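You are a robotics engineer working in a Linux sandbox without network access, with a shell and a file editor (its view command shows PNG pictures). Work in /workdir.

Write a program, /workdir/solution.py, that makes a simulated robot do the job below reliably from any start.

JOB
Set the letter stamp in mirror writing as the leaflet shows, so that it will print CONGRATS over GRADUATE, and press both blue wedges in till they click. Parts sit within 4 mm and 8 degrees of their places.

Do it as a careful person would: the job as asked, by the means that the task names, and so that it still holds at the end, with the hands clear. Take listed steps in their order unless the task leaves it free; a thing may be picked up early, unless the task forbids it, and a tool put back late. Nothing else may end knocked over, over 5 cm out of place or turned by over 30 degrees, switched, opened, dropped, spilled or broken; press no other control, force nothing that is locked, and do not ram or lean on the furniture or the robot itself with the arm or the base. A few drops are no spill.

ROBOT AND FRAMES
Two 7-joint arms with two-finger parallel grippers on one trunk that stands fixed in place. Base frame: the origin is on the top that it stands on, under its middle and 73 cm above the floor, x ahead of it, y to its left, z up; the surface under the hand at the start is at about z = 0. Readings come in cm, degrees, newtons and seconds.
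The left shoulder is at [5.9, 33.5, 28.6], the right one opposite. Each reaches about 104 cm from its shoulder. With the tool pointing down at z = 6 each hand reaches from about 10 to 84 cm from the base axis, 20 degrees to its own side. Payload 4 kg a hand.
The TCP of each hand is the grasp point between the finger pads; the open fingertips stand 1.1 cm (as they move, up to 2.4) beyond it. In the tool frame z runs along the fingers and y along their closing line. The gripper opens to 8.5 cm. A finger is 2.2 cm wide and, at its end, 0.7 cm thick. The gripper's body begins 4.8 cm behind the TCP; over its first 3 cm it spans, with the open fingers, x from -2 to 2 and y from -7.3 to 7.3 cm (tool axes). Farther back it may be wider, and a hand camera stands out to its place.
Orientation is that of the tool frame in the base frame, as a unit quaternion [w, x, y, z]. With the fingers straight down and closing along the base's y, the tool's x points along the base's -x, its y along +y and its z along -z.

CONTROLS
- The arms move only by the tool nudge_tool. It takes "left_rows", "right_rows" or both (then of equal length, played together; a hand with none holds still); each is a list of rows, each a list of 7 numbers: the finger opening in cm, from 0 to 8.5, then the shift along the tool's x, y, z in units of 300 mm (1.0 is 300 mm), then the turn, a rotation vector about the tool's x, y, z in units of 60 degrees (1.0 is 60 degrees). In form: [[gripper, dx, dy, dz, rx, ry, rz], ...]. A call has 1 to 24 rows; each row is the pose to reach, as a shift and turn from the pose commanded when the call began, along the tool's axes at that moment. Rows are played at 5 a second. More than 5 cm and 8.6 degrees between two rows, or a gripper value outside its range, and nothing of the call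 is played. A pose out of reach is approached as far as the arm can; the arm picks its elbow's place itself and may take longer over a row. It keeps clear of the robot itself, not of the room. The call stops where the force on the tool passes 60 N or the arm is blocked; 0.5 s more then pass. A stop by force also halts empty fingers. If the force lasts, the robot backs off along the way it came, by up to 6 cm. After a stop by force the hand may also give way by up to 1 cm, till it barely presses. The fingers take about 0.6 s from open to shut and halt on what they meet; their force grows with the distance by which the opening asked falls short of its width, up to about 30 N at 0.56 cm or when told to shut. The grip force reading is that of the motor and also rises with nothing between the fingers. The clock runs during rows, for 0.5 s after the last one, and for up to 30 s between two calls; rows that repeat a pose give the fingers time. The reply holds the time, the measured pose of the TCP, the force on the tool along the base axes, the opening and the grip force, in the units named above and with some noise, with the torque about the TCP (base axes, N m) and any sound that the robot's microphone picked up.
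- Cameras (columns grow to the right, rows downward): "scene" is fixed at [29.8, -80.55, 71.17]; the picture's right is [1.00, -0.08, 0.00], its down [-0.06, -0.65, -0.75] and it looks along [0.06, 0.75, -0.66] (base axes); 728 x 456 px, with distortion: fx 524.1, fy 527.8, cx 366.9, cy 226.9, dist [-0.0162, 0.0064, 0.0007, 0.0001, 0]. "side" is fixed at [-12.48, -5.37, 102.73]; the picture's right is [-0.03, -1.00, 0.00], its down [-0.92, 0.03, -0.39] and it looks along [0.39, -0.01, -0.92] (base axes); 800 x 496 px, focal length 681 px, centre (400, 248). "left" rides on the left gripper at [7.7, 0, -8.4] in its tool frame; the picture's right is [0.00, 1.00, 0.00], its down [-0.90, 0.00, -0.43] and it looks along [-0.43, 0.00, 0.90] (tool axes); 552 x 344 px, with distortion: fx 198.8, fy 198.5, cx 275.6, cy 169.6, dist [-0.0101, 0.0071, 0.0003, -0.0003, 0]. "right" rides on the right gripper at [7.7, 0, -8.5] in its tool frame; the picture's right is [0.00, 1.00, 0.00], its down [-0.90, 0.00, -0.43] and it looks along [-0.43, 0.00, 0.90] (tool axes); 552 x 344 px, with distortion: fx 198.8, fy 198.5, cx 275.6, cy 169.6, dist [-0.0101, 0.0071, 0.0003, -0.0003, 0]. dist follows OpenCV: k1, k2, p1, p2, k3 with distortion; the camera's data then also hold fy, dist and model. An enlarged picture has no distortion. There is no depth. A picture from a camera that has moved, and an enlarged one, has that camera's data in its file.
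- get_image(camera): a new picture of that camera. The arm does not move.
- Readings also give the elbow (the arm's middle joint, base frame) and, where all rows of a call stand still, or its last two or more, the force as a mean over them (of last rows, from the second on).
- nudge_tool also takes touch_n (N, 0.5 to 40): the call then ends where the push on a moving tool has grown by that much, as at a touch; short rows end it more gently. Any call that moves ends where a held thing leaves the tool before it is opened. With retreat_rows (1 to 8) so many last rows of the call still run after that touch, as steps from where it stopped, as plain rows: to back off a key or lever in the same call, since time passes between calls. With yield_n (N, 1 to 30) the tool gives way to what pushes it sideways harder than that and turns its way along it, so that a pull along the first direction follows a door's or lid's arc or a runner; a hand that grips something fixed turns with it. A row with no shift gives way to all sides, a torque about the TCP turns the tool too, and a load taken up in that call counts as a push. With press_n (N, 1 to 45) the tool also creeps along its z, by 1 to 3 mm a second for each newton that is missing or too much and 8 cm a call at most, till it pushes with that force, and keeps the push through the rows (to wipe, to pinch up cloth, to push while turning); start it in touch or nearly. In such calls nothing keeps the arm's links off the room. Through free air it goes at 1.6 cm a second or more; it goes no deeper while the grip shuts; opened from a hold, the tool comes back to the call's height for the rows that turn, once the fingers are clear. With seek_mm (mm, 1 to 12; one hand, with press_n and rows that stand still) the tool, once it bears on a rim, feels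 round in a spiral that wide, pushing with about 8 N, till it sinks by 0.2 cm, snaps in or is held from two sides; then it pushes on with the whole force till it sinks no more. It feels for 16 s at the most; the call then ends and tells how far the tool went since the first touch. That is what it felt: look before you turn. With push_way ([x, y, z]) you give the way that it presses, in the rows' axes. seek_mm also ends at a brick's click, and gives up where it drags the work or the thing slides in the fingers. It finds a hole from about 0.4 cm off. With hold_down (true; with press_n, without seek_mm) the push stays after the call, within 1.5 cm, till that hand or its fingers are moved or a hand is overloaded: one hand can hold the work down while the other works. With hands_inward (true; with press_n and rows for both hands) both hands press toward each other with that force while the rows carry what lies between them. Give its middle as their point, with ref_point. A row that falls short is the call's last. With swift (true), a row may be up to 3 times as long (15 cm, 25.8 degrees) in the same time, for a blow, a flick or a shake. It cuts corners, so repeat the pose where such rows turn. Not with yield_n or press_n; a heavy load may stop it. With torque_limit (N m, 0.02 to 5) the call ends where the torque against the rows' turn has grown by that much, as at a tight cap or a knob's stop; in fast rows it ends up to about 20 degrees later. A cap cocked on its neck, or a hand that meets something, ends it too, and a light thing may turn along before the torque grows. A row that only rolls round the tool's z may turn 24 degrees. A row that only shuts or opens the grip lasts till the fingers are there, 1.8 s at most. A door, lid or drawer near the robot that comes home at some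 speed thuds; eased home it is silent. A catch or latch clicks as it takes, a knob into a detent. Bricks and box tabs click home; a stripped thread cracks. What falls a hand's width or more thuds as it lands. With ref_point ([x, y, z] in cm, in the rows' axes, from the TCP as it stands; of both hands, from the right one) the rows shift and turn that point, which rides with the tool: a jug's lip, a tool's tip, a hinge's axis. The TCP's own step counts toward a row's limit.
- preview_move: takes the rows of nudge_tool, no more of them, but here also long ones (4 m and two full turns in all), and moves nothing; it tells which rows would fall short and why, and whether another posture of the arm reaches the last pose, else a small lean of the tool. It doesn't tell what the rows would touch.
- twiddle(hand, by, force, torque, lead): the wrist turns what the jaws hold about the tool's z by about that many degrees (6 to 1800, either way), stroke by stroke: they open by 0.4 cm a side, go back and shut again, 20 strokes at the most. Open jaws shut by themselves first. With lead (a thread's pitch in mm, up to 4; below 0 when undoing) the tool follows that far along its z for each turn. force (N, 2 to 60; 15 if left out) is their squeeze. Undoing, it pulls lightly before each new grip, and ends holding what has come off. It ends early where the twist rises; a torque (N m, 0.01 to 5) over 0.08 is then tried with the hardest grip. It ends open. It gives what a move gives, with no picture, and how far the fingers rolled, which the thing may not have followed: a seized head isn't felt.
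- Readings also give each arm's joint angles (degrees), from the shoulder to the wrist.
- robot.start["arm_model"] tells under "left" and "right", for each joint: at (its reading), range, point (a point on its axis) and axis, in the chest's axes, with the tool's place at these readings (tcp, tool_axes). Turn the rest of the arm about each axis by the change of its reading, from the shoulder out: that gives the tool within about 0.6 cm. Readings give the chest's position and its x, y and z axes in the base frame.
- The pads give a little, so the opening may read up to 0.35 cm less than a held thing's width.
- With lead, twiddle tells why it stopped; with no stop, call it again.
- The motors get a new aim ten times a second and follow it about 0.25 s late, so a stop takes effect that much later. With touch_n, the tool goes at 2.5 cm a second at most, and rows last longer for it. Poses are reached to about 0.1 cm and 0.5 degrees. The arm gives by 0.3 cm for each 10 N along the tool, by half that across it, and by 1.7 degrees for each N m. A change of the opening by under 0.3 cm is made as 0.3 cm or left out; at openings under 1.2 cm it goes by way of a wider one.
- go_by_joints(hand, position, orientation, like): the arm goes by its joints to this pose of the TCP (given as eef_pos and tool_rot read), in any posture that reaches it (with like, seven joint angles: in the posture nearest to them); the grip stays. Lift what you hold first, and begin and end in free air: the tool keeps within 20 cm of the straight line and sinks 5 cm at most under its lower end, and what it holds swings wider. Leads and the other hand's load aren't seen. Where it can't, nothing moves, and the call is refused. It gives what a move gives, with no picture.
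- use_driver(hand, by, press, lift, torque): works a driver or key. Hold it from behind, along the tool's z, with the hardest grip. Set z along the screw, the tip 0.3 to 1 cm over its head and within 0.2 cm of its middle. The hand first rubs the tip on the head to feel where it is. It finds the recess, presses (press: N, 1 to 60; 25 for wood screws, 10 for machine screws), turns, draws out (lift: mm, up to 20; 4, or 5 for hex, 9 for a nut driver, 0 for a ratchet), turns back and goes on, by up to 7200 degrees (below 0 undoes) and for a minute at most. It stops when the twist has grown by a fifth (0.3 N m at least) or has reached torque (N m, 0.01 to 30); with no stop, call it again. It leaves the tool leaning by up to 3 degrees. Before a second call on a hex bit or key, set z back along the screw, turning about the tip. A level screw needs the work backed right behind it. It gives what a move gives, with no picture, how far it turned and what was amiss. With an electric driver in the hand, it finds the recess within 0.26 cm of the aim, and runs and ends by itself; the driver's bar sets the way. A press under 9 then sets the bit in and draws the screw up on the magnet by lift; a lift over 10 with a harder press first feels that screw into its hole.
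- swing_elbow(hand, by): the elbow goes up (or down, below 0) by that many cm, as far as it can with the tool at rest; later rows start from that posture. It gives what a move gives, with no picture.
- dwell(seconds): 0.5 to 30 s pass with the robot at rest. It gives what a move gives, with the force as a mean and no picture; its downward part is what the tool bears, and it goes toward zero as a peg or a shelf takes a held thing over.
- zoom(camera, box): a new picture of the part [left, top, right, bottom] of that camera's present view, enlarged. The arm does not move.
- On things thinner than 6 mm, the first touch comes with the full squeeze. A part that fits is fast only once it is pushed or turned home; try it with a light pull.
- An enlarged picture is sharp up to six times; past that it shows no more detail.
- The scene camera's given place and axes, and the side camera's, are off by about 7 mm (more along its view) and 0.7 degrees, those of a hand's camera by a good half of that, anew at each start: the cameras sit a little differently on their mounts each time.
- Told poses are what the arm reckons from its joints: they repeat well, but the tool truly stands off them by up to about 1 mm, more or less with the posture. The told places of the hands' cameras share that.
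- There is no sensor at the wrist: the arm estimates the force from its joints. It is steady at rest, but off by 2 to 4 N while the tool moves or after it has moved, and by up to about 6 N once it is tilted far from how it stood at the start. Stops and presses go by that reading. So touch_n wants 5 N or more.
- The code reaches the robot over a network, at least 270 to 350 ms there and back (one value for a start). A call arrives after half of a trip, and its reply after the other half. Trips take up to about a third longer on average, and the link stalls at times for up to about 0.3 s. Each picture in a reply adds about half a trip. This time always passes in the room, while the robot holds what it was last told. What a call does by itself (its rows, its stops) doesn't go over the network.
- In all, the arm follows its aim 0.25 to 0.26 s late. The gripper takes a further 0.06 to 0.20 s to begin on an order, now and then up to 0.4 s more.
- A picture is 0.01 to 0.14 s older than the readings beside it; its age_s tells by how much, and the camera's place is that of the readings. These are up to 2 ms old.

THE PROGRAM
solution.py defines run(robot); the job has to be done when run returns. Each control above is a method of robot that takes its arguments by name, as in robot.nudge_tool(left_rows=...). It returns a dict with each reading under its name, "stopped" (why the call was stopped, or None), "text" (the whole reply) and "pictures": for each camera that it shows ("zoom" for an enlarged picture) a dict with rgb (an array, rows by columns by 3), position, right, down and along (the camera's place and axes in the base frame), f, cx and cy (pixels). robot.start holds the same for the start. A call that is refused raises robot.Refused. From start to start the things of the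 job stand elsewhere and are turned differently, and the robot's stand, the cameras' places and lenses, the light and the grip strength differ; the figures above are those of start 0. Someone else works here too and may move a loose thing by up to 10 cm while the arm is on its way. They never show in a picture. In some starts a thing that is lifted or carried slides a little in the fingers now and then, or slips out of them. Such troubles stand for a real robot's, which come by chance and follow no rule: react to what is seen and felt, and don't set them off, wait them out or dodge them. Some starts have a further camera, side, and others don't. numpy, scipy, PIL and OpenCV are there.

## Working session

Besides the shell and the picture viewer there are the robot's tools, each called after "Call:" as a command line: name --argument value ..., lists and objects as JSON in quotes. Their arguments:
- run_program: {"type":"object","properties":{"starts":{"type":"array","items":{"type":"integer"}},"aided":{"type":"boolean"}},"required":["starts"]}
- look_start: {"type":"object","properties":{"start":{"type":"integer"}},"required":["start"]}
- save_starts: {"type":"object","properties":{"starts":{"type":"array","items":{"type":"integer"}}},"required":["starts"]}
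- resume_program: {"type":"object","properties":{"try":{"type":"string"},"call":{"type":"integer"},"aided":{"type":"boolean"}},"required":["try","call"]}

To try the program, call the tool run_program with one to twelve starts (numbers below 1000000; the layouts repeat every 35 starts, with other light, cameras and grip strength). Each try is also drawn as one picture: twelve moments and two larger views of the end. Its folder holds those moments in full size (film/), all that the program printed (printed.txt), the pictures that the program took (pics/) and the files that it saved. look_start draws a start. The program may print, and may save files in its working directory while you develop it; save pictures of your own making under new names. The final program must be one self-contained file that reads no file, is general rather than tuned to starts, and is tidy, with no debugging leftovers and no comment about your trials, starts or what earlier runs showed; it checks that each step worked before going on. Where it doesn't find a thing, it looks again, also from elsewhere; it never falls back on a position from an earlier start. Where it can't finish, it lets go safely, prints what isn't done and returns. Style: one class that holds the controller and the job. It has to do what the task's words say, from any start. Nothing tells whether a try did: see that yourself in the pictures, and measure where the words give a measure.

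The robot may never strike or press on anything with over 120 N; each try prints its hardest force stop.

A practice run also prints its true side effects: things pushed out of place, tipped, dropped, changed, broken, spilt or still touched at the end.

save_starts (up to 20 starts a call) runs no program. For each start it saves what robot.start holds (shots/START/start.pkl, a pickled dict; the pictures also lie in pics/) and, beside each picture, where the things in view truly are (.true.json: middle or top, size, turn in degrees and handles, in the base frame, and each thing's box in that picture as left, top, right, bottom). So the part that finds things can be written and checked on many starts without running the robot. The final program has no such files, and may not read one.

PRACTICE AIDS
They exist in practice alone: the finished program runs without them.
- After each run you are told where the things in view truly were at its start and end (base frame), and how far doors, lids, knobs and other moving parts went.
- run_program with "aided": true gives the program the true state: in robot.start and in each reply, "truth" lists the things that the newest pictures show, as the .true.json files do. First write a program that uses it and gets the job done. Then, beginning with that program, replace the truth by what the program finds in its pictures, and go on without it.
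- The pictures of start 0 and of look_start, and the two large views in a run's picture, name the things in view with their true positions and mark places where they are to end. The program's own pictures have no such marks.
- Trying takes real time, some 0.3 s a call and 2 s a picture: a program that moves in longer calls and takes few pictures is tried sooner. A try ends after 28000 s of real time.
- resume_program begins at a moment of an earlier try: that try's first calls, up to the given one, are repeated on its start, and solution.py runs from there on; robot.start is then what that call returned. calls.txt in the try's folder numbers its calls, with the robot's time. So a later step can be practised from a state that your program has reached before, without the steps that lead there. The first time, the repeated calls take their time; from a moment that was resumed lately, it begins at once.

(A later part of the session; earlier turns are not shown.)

View /workdir/runs/002_start0/leaf_side.png

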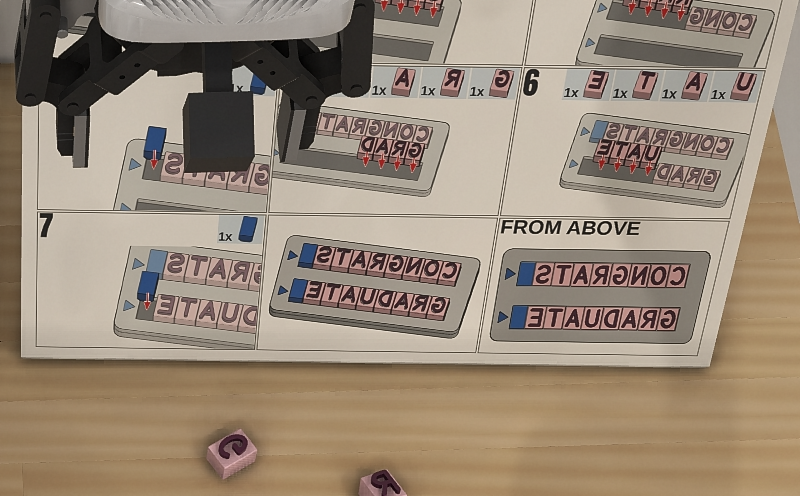

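View /workdir/runs/002_start0/holder.png

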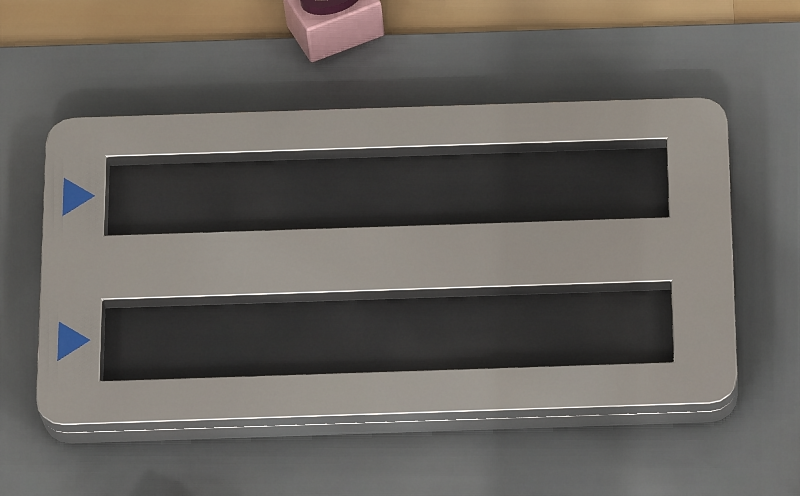

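View /workdir/runs/002_start0/wedge.png

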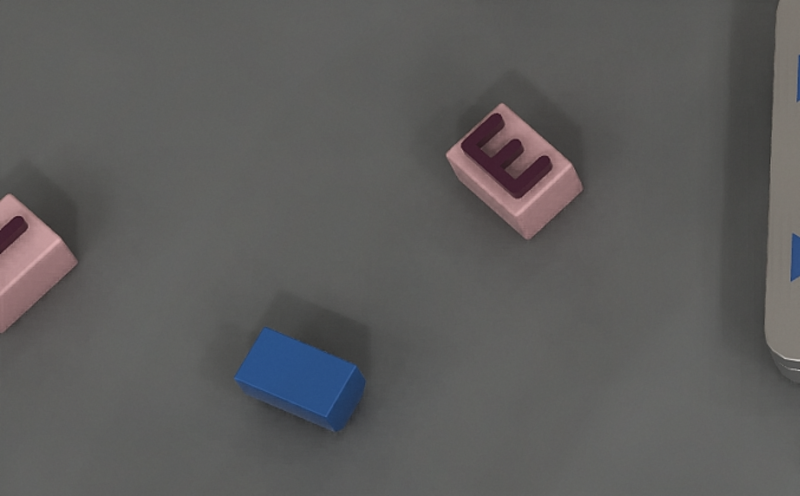

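View /workdir/runs/002_start0/film.png

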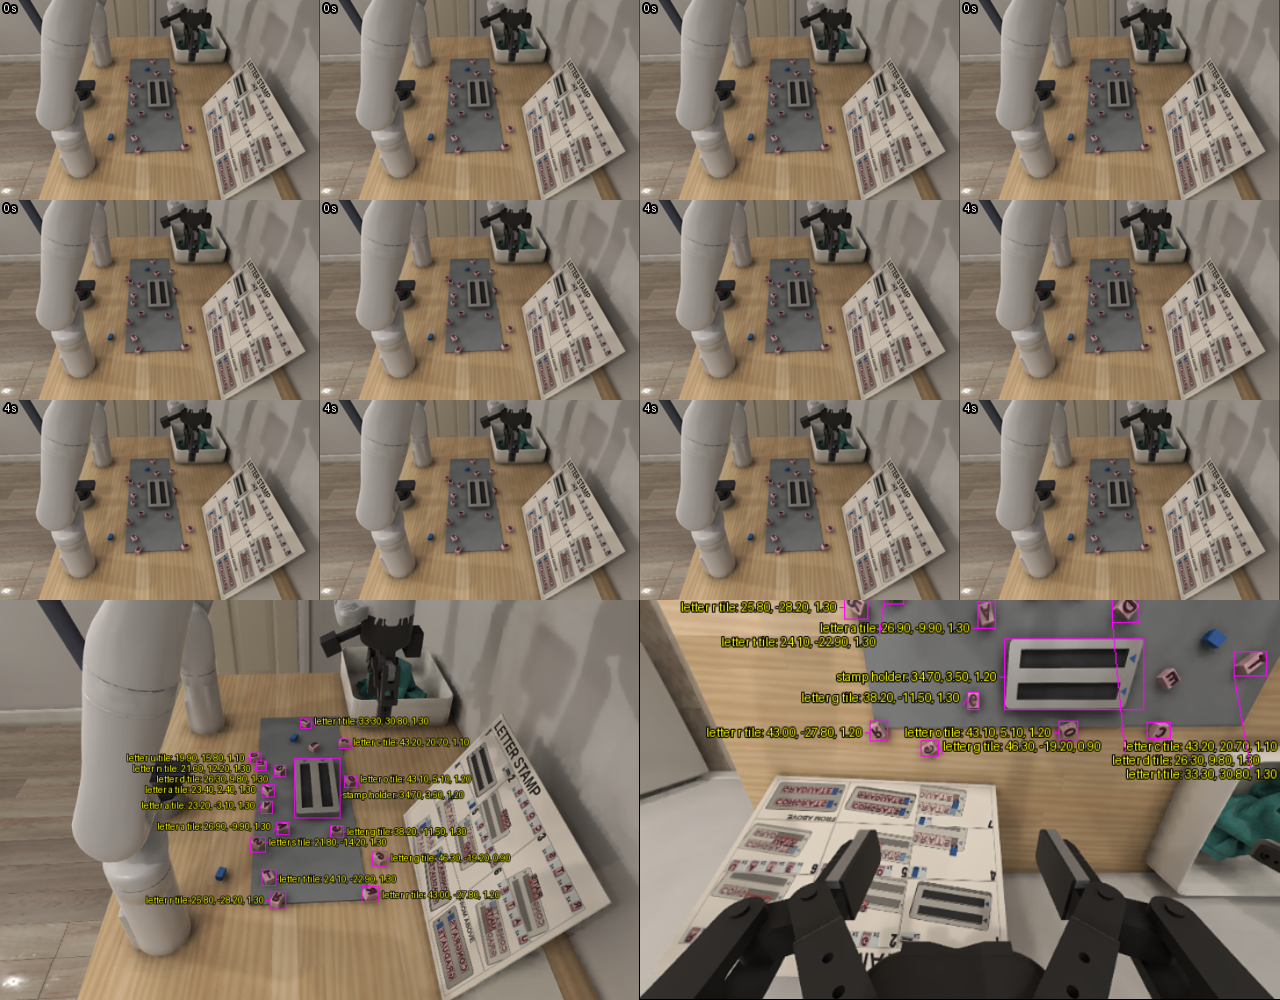

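```bash
cd /workdir && cat > solution.py <<'EOF'
import numpy as np
from PIL import Image
def run(robot):
    def z(cam, box, name):
        r = robot.zoom(camera=cam, box=box)
        p = r['pictures']['zoom']
        Image.fromarray(p['rgb']).save(name+'.png')
    z('side',[440,160,720,430],'leaf')
    z('side',[480,170,620,260],'leaf1')
    z('side',[570,210,710,330],'leaf2')
    z('side',[450,230,590,330],'leaf3')
    z('side',[520,300,680,420],'leaf4')
    z('side',[300,190,360,240],'wedge')
EOF
```

```text
(no output)
```

Call:
run_program --starts '[3]'

```text
start 3: the program ran to its end; ended at 4 s after 6 calls; force stops 0; side effects: none; picture: runs/004_start3/film.png
truly, at the start (base frame, cm): stamp holder middle [34.7, 3.5, 1.2], turned -90.0 degrees; letter c tile middle [19.3, 28.0, 0.9], turned 176.0 degrees; letter o tile middle [38.6, 25.4, 1.3], turned -121.0 degrees; letter n tile middle [42.6, 18.9, 1.3], turned -5.0 degrees; letter g tile middle [43.6, -5.5, 1.0], turned -171.0 degrees; letter r tile middle [43.9, -27.4, 1.1], turned -130.0 degrees; letter a tile middle [26.4, -12.8, 1.3], turned -1.0 degrees; letter t tile middle [27.2, -26.6, 1.3], turned -154.0 degrees; letter s tile middle [23.6, -5.2, 1.3], turned 128.0 degrees; letter g tile middle [39.8, -10.2, 1.3], turned 23.0 degrees; letter r tile middle [15.6, -8.6, 0.9], turned -117.0 degrees; letter a tile middle [8.8, -9.9, 0.9], turned 154.0 degrees; letter d tile middle [32.8, 35.8, 1.2], turned 157.0 degrees; letter u tile middle [21.3, 4.6, 1.3], turned 73.0 degrees; letter a tile middle [33.7, 18.6, 1.3], turned 136.0 degrees; letter t tile middle [21.7, 9.1, 1.3], turned 158.0 degrees
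truly, at the end (base frame, cm): stamp holder middle [34.7, 3.5, 1.2], turned -90.0 degrees; letter c tile middle [19.3, 28.0, 0.9], turned 176.0 degrees; letter o tile middle [38.6, 25.4, 1.3], turned -121.0 degrees; letter n tile middle [42.6, 18.9, 1.3], turned -5.0 degrees; letter g tile middle [43.6, -5.5, 1.0], turned -171.0 degrees; letter r tile middle [43.9, -27.4, 1.1], turned -130.0 degrees; letter a tile middle [26.4, -12.8, 1.3], turned -1.0 degrees; letter t tile middle [27.2, -26.6, 1.3], turned -154.0 degrees; letter s tile middle [23.6, -5.2, 1.3], turned 128.0 degrees; letter g tile middle [39.8, -10.2, 1.3], turned 23.0 degrees; letter r tile middle [15.6, -8.6, 0.9], turned -117.0 degrees; letter a tile middle [8.8, -9.9, 0.9], turned 154.0 degrees; letter d tile middle [32.8, 35.8, 1.2], turned 157.0 degrees; letter u tile middle [21.3, 4.6, 1.3], turned 73.0 degrees; letter a tile middle [33.7, 18.6, 1.3], turned 136.0 degrees; letter t tile middle [21.7, 9.1, 1.3], turned 158.0 degrees
```

View /workdir/runs/004_start3/leaf.png

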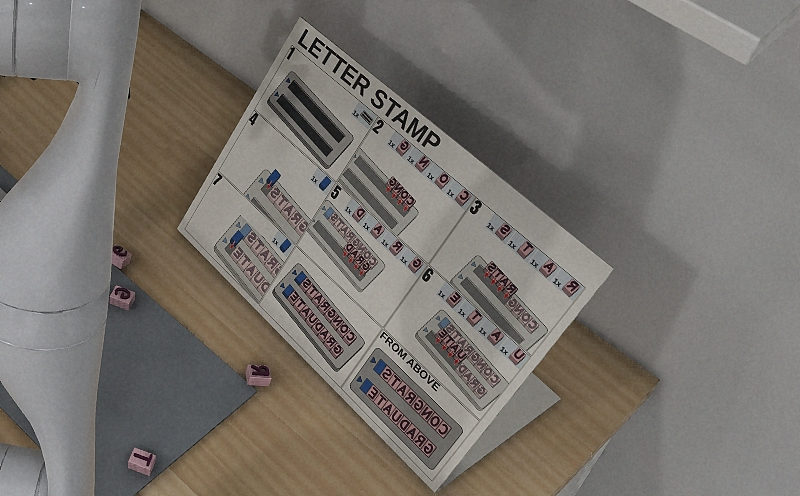

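```bash
cd /workdir && python3 -c "
from PIL import Image
W=Image.new('RGB',(1600,992))
for i,n in enumerate(['leaf1','leaf2','leaf3','leaf4']):
    W.paste(Image.open(f'runs/004_start3/{n}.png'),((i%2)*800,(i//2)*496))
W.save('v/leaf.png')
"
```

```text
(no output)
```

View /workdir/v/leaf.png

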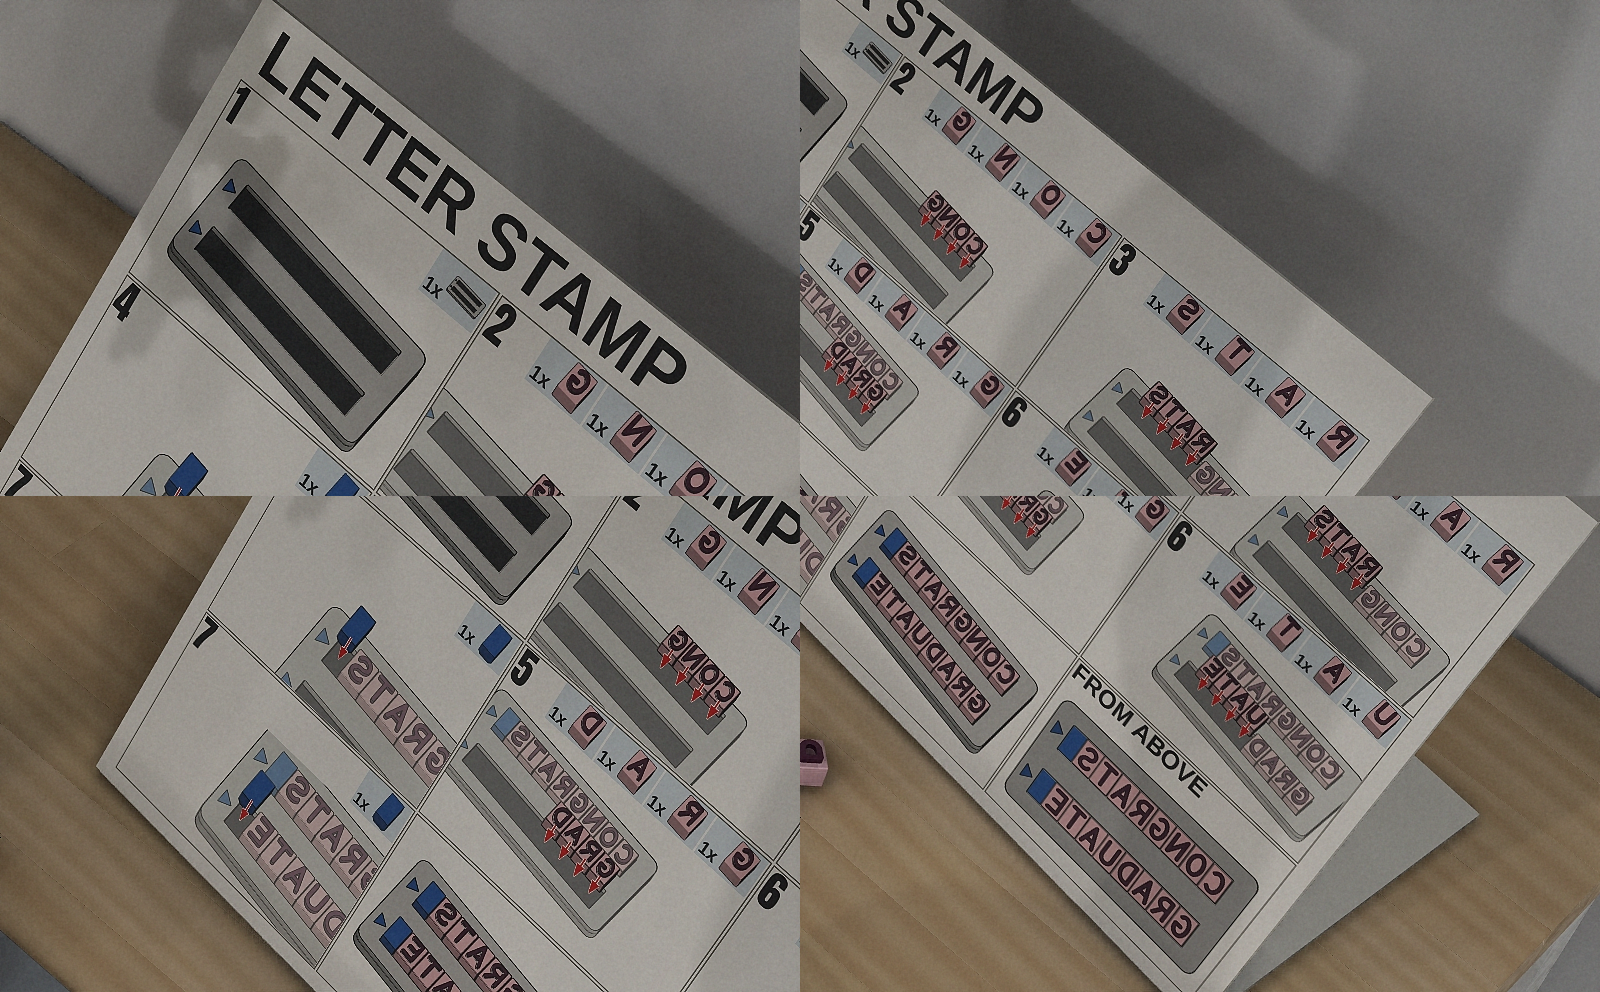

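```bash
cd /workdir && cat > common.py <<'EOF'
import json, pickle, numpy as np
def truth(s):
    names={}
    for c in ['side','scene','left','right']:
        try: d=json.load(open(f'/workdir/shots/{s}/pics/000_{c}.true.json'))
        except: continue
        for t in d['things']: names[(t['name'],tuple(t['centre']))]=t
    return list(names.values())
def start(s):
    return pickle.load(open(f'/workdir/shots/{s}/start.pkl','rb'))
EOF
python3 -c "
from common import *
import cv2
img=np.full((1000,1400,3),255,np.uint8)
def P(x,y): return (int(700-y*12),int(850-x*12))
for x in range(-10,70,10): cv2.line(img,P(x,-58),P(x,58),(200,200,200)); cv2.putText(img,str(x),P(x,57),0,0.5,(0,0,0))
for y in range(-50,60,10): cv2.line(img,P(-10,y),P(70,y),(200,200,200)); cv2.putText(img,str(y),P(-10,y),0,0.5,(0,0,0))
for s in range(35):
    T=truth(s); st=start(s)
    h=[t for t in T if 'holder' in t['name']][0]
    tl=np.array([t['centre'] for t in T if 'tile' in t['name']])
    d=np.linalg.norm(tl[:,None,:2]-tl[None,:,:2],axis=2)+np.eye(len(tl))*99
    a=np.radians(h['yaw']); R=np.array([[np.cos(a),np.sin(a)],[-np.sin(a),np.cos(a)]])
    q=np.abs((tl[:,:2]-h['centre'][:2])@R.T)-[9.8,4.8]
    dh=np.linalg.norm(np.maximum(q,0),axis=1).min()
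    print(s,len(T),h['centre'],h['yaw'],h['tilt'],'mind %.1f dh %.1f'%(d.min(),dh), 'L',st['left_eef_pos'],'R',st['right_eef_pos'],list(st['pictures']), st['pictures']['scene']['position'], st['pictures']['left']['f'],st['pictures']['left']['rgb'].shape, st['left_tool_rot'], st['right_tool_rot'])
    for t in tl: cv2.circle(img,P(*t[:2]),4,(200,0,200),-1)
    c=np.array([[9.8,4.8],[9.8,-4.8],[-9.8,-4.8],[-9.8,4.8]])@R+h['centre'][:2]
    cv2.polylines(img,[np.array([P(*p) for p in c])],True,(0,0,0))
for y in (33,-33): cv2.circle(img,P(6,y),55,(0,0,255),2)
cv2.imwrite('v/all.png',img)
"
```

```text
0 16 [34.7, 3.5, 1.2] -90.0 0 mind 4.0 dh 3.6 L [50.54, 19.96, 24.71] R [43.89, -13.78, 33.01] ['scene', 'right', 'left', 'side'] [ 29.8  -80.55  71.17] 198.8 (344, 552, 3) [0.0, 0.001, 1.0, 0.0] [0.001, 0.001, 1.0, 0.001]
1 16 [29.7, 3.5, 1.2] -90.0 0 mind 4.5 dh 4.0 L [42.67, 33.66, 30.4] R [44.81, -10.68, 26.32] ['scene', 'right', 'left', 'side'] [ -4.71  21.48 113.06] 198.8 (344, 552, 3) [0.001, 0.001, 1.0, -0.001] [0.001, -0.001, 1.0, 0.0]
2 16 [38.8, 6.7, 1.1] 168.0 2 mind 4.7 dh 6.1 L [46.69, 27.82, 25.68] R [43.34, -15.29, 28.35] ['scene', 'right', 'left', 'side'] [ 32.95 -71.53  77.79] 198.8 (344, 552, 3) [0.0, 0.0, 1.0, 0.0] [0.001, 0.0, 1.0, 0.001]
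3 16 [34.7, 3.5, 1.2] -90.0 0 mind 4.5 dh 3.9 L [46.23, 42.38, 33.6] R [37.45, -3.75, 30.89] ['scene', 'right', 'left', 'side'] [ 37.72 -59.08  90.86] 198.8 (344, 552, 3) [0.0, 0.0, 1.0, 0.0] [0.0, 0.001, 1.0, 0.0]
4 16 [34.7, -1.5, 1.2] -90.0 0 mind 5.9 dh 4.9 L [44.89, 9.7, 28.95] R [51.32, -36.0, 24.52] ['scene', 'right', 'left', 'side'] [ 20.32 -90.51  78.53] 198.8 (344, 552, 3) [-0.002, 0.0, 1.0, -0.001] [0.001, 0.0, 1.0, 0.0]
5 16 [29.7, 8.5, 1.2] -90.0 0 mind 4.1 dh 2.9 L [53.32, 43.18, 29.77] R [53.47, -9.53, 25.34] ['scene', 'right', 'left', 'side'] [ -3.34 -54.59  94.6 ] 198.8 (344, 552, 3) [0.0, 0.0, 1.0, 0.0] [0.001, 0.0, 1.0, -0.001]
6 16 [39.0, 19.1, 1.1] 14.0 2 mind 4.0 dh 9.3 L [44.07, 38.7, 28.55] R [37.24, -5.36, 31.55] ['scene', 'right', 'left', 'side'] [-11.14   3.32  79.24] 198.8 (344, 552, 3) [0.001, 0.001, 1.0, 0.0] [0.0, 0.0, 1.0, 0.0]
7 16 [40.0, 10.9, 1.2] 5.0 0 mind 5.2 dh 3.7 L [48.17, 43.0, 26.72] R [37.55, -1.72, 26.76] ['scene', 'right', 'left', 'side'] [23.23 84.95 64.55] 198.8 (344, 552, 3) [0.0, 0.0, 1.0, 0.001] [0.002, 0.0, 1.0, 0.0]
8 16 [28.9, 16.5, 1.2] -167.0 0 mind 4.7 dh 4.4 L [52.63, 51.03, 25.89] R [37.64, 0.26, 31.81] ['scene', 'right', 'left', 'side'] [20.51 91.52 65.86] 198.8 (344, 552, 3) [0.0, 0.001, 1.0, 0.001] [0.0, 0.002, 1.0, 0.001]
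9 16 [38.9, 13.6, 1.2] 109.0 0 mind 4.4 dh 6.7 L [49.44, 38.56, 26.07] R [44.97, -9.43, 31.48] ['scene', 'right', 'left', 'side'] [-10.28 -38.7   89.32] 198.8 (344, 552, 3) [0.0, 0.0, 1.0, 0.001] [0.0, 0.001, 1.0, 0.0]
10 16 [29.9, 0.0, 1.2] -87.0 0 mind 4.0 dh 3.7 L [47.35, 26.67, 28.07] R [42.98, -16.53, 33.63] ['scene', 'right', 'left', 'side'] [ -2.63 -40.09 108.83] 198.8 (344, 552, 3) [0.0, 0.0, 1.0, 0.001] [0.0, 0.001, 1.0, 0.0]
11 16 [34.7, 3.5, 1.2] -90.0 0 mind 4.1 dh 3.5 L [49.23, 23.08, 25.15] R [36.33, -10.06, 34.5] ['scene', 'right', 'left', 'side'] [ 22.32 -81.    75.22] 198.8 (344, 552, 3) [0.0, 0.0, 1.0, 0.0] [0.0, 0.002, 1.0, 0.001]
12 16 [42.7, 13.8, 1.2] -175.0 2 mind 4.8 dh 5.1 L [46.68, 55.4, 31.54] R [37.65, 1.54, 30.44] ['scene', 'right', 'left', 'side'] [30.24 95.   69.25] 198.8 (344, 552, 3) [-0.001, -0.001, 1.0, 0.0] [0.0, 0.0, 1.0, 0.0]
13 16 [34.7, 3.5, 1.2] -90.0 0 mind 5.8 dh 2.6 L [37.53, 26.48, 34.2] R [44.64, -11.05, 29.19] ['scene', 'right', 'left', 'side'] [-29.3   66.58 116.75] 198.8 (344, 552, 3) [0.0, 0.0, 1.0, -0.002] [0.0, 0.0, 1.0, 0.0]
14 16 [34.7, 3.5, 1.2] -90.0 0 mind 4.4 dh 3.6 L [42.32, 17.95, 28.44] R [41.97, -18.81, 31.86] ['scene', 'right', 'left', 'side'] [-10.46   5.64 112.08] 198.8 (344, 552, 3) [-0.002, -0.001, 1.0, -0.001] [0.0, 0.002, 1.0, 0.001]
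15 16 [34.7, 3.5, 1.2] -90.0 0 mind 5.5 dh 3.2 L [42.3, 17.97, 34.49] R [49.54, -22.44, 28.58] ['scene', 'right', 'left', 'side'] [ -4.59   0.13 117.9 ] 198.8 (344, 552, 3) [0.001, -0.001, 1.0, -0.001] [0.001, 0.001, 1.0, 0.0]
16 16 [34.7, -6.5, 1.2] -90.0 0 mind 4.8 dh 2.7 L [45.12, 8.78, 27.21] R [47.76, -25.9, 27.01] ['scene', 'right', 'left', 'side'] [-27.68  33.57  89.86] 198.8 (344, 552, 3) [0.0, 0.0, 1.0, 0.0] [0.0, 0.0, 1.0, 0.0]
17 16 [29.7, 8.5, 1.2] -90.0 0 mind 5.6 dh 4.7 L [45.7, 42.94, 32.89] R [53.5, -9.16, 27.35] ['scene', 'right', 'left', 'side'] [-33.02  58.18  70.59] 198.8 (344, 552, 3) [0.001, 0.0, 1.0, 0.0] [0.0, 0.001, 1.0, -0.001]
18 16 [35.1, -5.4, 1.2] -91.0 0 mind 4.2 dh 3.6 L [45.26, 8.1, 29.92] R [37.98, -38.91, 34.67] ['scene', 'right', 'left', 'side'] [  6.18 -96.64  67.45] 198.8 (344, 552, 3) [0.0, 0.001, 1.0, 0.0] [0.001, 0.003, 1.0, 0.003]
19 16 [41.3, 13.7, 1.2] -125.0 0 mind 4.2 dh 8.4 L [43.15, 39.86, 25.44] R [37.61, -0.22, 31.83] ['scene', 'right', 'left', 'side'] [ 15.75 -65.5   77.06] 198.8 (344, 552, 3) [0.0, 0.001, 1.0, 0.0] [0.0, 0.001, 1.0, 0.0]
20 16 [42.1, 19.6, 1.2] -165.0 0 mind 4.6 dh 4.5 L [40.35, 22.02, 28.08] R [50.89, -19.06, 24.39] ['scene', 'right', 'left', 'side'] [-36.27  52.39  73.53] 198.8 (344, 552, 3) [0.001, 0.001, 1.0, 0.001] [0.0, 0.0, 1.0, 0.0]
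21 16 [36.0, 17.9, 1.2] -177.0 0 mind 4.1 dh 7.2 L [45.38, 51.8, 26.72] R [37.31, 4.73, 22.27] ['scene', 'right', 'left', 'side'] [-38.19  68.71 128.46] 198.8 (344, 552, 3) [0.0, 0.0, 1.0, 0.0] [0.0, 0.0, 1.0, 0.0]
22 16 [34.7, 3.5, 1.2] -90.0 0 mind 4.7 dh 4.1 L [48.43, 24.69, 33.34] R [44.68, -10.8, 30.42] ['scene', 'right', 'left', 'side'] [-16.99  42.69  88.82] 198.8 (344, 552, 3) [0.0, 0.001, 1.0, 0.0] [0.0, 0.0, 1.0, 0.0]
23 16 [39.6, 10.4, 1.2] -179.0 0 mind 3.2 dh 6.1 L [52.29, 34.0, 26.01] R [44.16, -12.84, 29.62] ['scene', 'right', 'left', 'side'] [ 27.62 -77.02  66.79] 198.8 (344, 552, 3) [0.0, 0.0, 1.0, 0.0] [0.0, 0.0, 1.0, 0.0]
24 16 [25.2, -16.8, 1.2] 159.0 0 mind 4.2 dh 6.6 L [54.05, -5.2, 30.96] R [45.29, -53.09, 26.78] ['scene', 'right', 'left', 'side'] [ 12.09 -97.83  80.69] 198.8 (344, 552, 3) [0.0, 0.001, 1.0, 0.0] [0.0, 0.001, 1.0, 0.0]
25 16 [37.3, 9.2, 1.2] 61.0 0 mind 4.2 dh 6.8 L [48.95, 23.6, 24.31] R [36.83, -7.68, 34.12] ['scene', 'right', 'left', 'side'] [-13.1  -55.35  87.33] 198.8 (344, 552, 3) [0.0, -0.001, 1.0, 0.0] [0.0, 0.001, 1.0, 0.001]
26 16 [33.6, 15.9, 1.2] 7.0 0 mind 5.0 dh 3.8 L [41.1, 20.69, 34.71] R [44.35, -12.24, 25.48] ['scene', 'right', 'left', 'side'] [ 50.25 -83.83  66.93] 198.8 (344, 552, 3) [0.001, 0.0, 1.0, 0.0] [0.001, 0.001, 1.0, 0.0]
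27 16 [34.7, -6.5, 1.2] -90.0 0 mind 6.2 dh 2.8 L [44.35, 12.0, 33.56] R [50.11, -39.35, 32.51] ['scene', 'right', 'left', 'side'] [-25.53  29.31  85.29] 198.8 (344, 552, 3) [0.0, -0.001, 1.0, -0.001] [0.001, 0.0, 1.0, 0.0]
28 16 [34.7, 3.5, 1.2] -90.0 0 mind 4.5 dh 3.7 L [43.63, 14.75, 29.53] R [49.42, -22.68, 24.76] ['scene', 'right', 'left', 'side'] [ 11.37 -82.13  64.94] 198.8 (344, 552, 3) [0.0, -0.001, 1.0, 0.0] [0.001, 0.001, 1.0, 0.0]
29 16 [29.7, -1.5, 1.2] -90.0 0 mind 4.3 dh 4.2 L [42.8, 16.89, 25.38] R [35.88, -11.34, 34.68] ['scene', 'right', 'left', 'side'] [34.37 62.47 79.43] 198.8 (344, 552, 3) [0.0, 0.0, 1.0, 0.0] [0.0, 0.001, 1.0, 0.0]
30 16 [29.7, -1.5, 1.2] -90.0 0 mind 3.6 dh 3.8 L [43.0, 16.29, 32.42] R [42.88, -16.52, 33.42] ['scene', 'right', 'left', 'side'] [ 19.38 -94.1   63.77] 198.8 (344, 552, 3) [0.0, 0.001, 1.0, 0.0] [0.001, 0.001, 1.0, 0.0]
31 16 [29.7, -1.5, 1.2] -90.0 0 mind 5.2 dh 2.4 L [42.28, 18.09, 31.55] R [50.66, -19.58, 25.57] ['scene', 'right', 'left', 'side'] [-11.35  40.45  85.21] 198.8 (344, 552, 3) [0.0, 0.0, 1.0, 0.0] [0.0, 0.0, 1.0, 0.0]
32 16 [29.7, -1.5, 1.2] -90.0 0 mind 4.6 dh 2.7 L [44.09, 13.09, 31.1] R [44.83, -30.76, 27.92] ['scene', 'right', 'left', 'side'] [-18.28   5.   142.8 ] 198.8 (344, 552, 3) [0.0, 0.0, 1.0, 0.0] [0.001, 0.001, 1.0, 0.0]
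33 16 [34.0, 3.1, 1.2] -91.0 0 mind 5.4 dh 3.7 L [42.41, 17.83, 34.49] R [43.85, -13.89, 32.38] ['scene', 'right', 'left', 'side'] [ 21.42 -85.36  62.5 ] 198.8 (344, 552, 3) [0.001, 0.0, 1.0, 0.0] [0.001, 0.001, 1.0, 0.0]
34 16 [30.1, 7.4, 1.2] -21.0 0 mind 5.6 dh 3.8 L [38.35, 25.33, 33.25] R [44.53, -11.61, 31.74] ['scene', 'right', 'left', 'side'] [-15.01  58.56  80.34] 198.8 (344, 552, 3) [0.0, 0.001, 1.0, 0.0] [0.0, 0.001, 1.0, 0.0]
```

View /workdir/v/all.png

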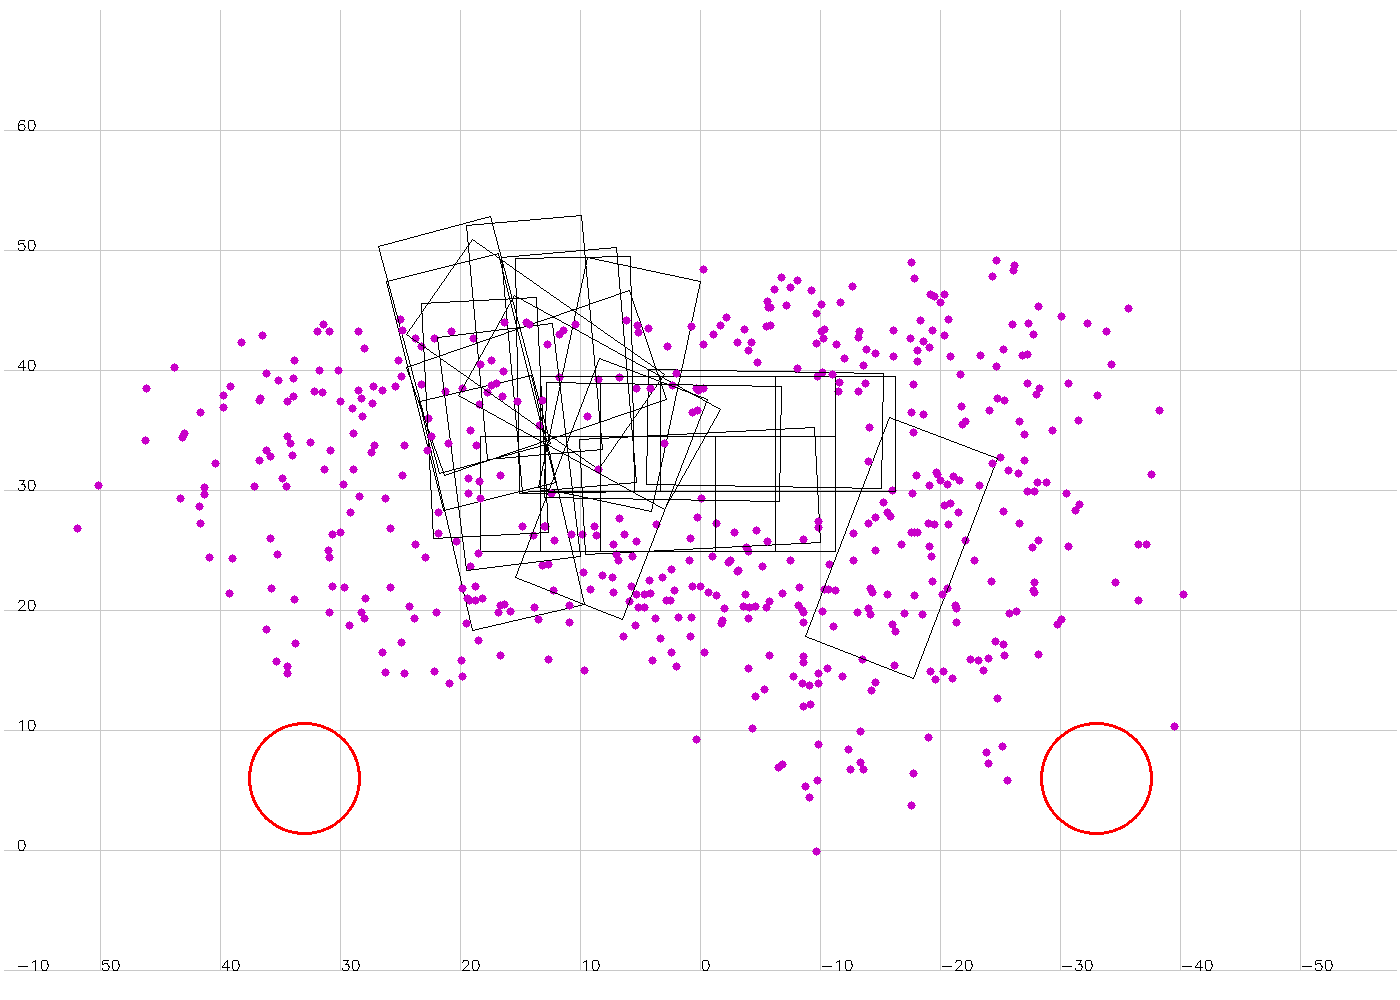

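```bash
cd /workdir && python3 -c "
from PIL import Image, ImageDraw
L=list(range(6,35))
for g in range(0,len(L),12):
    W=Image.new('RGB',(1800,1488))
    for i,s in enumerate(L[g:g+12]):
        im=Image.open(f'shots/{s}/pics/000_side.png').resize((600,372)); ImageDraw.Draw(im).text((5,5),str(s),fill='yellow',font_size=24)
        W.paste(im,((i%3)*600,(i//3)*372))
    W.save(f'v/sideb{g}.png')
"
```

```text
(no output)
```

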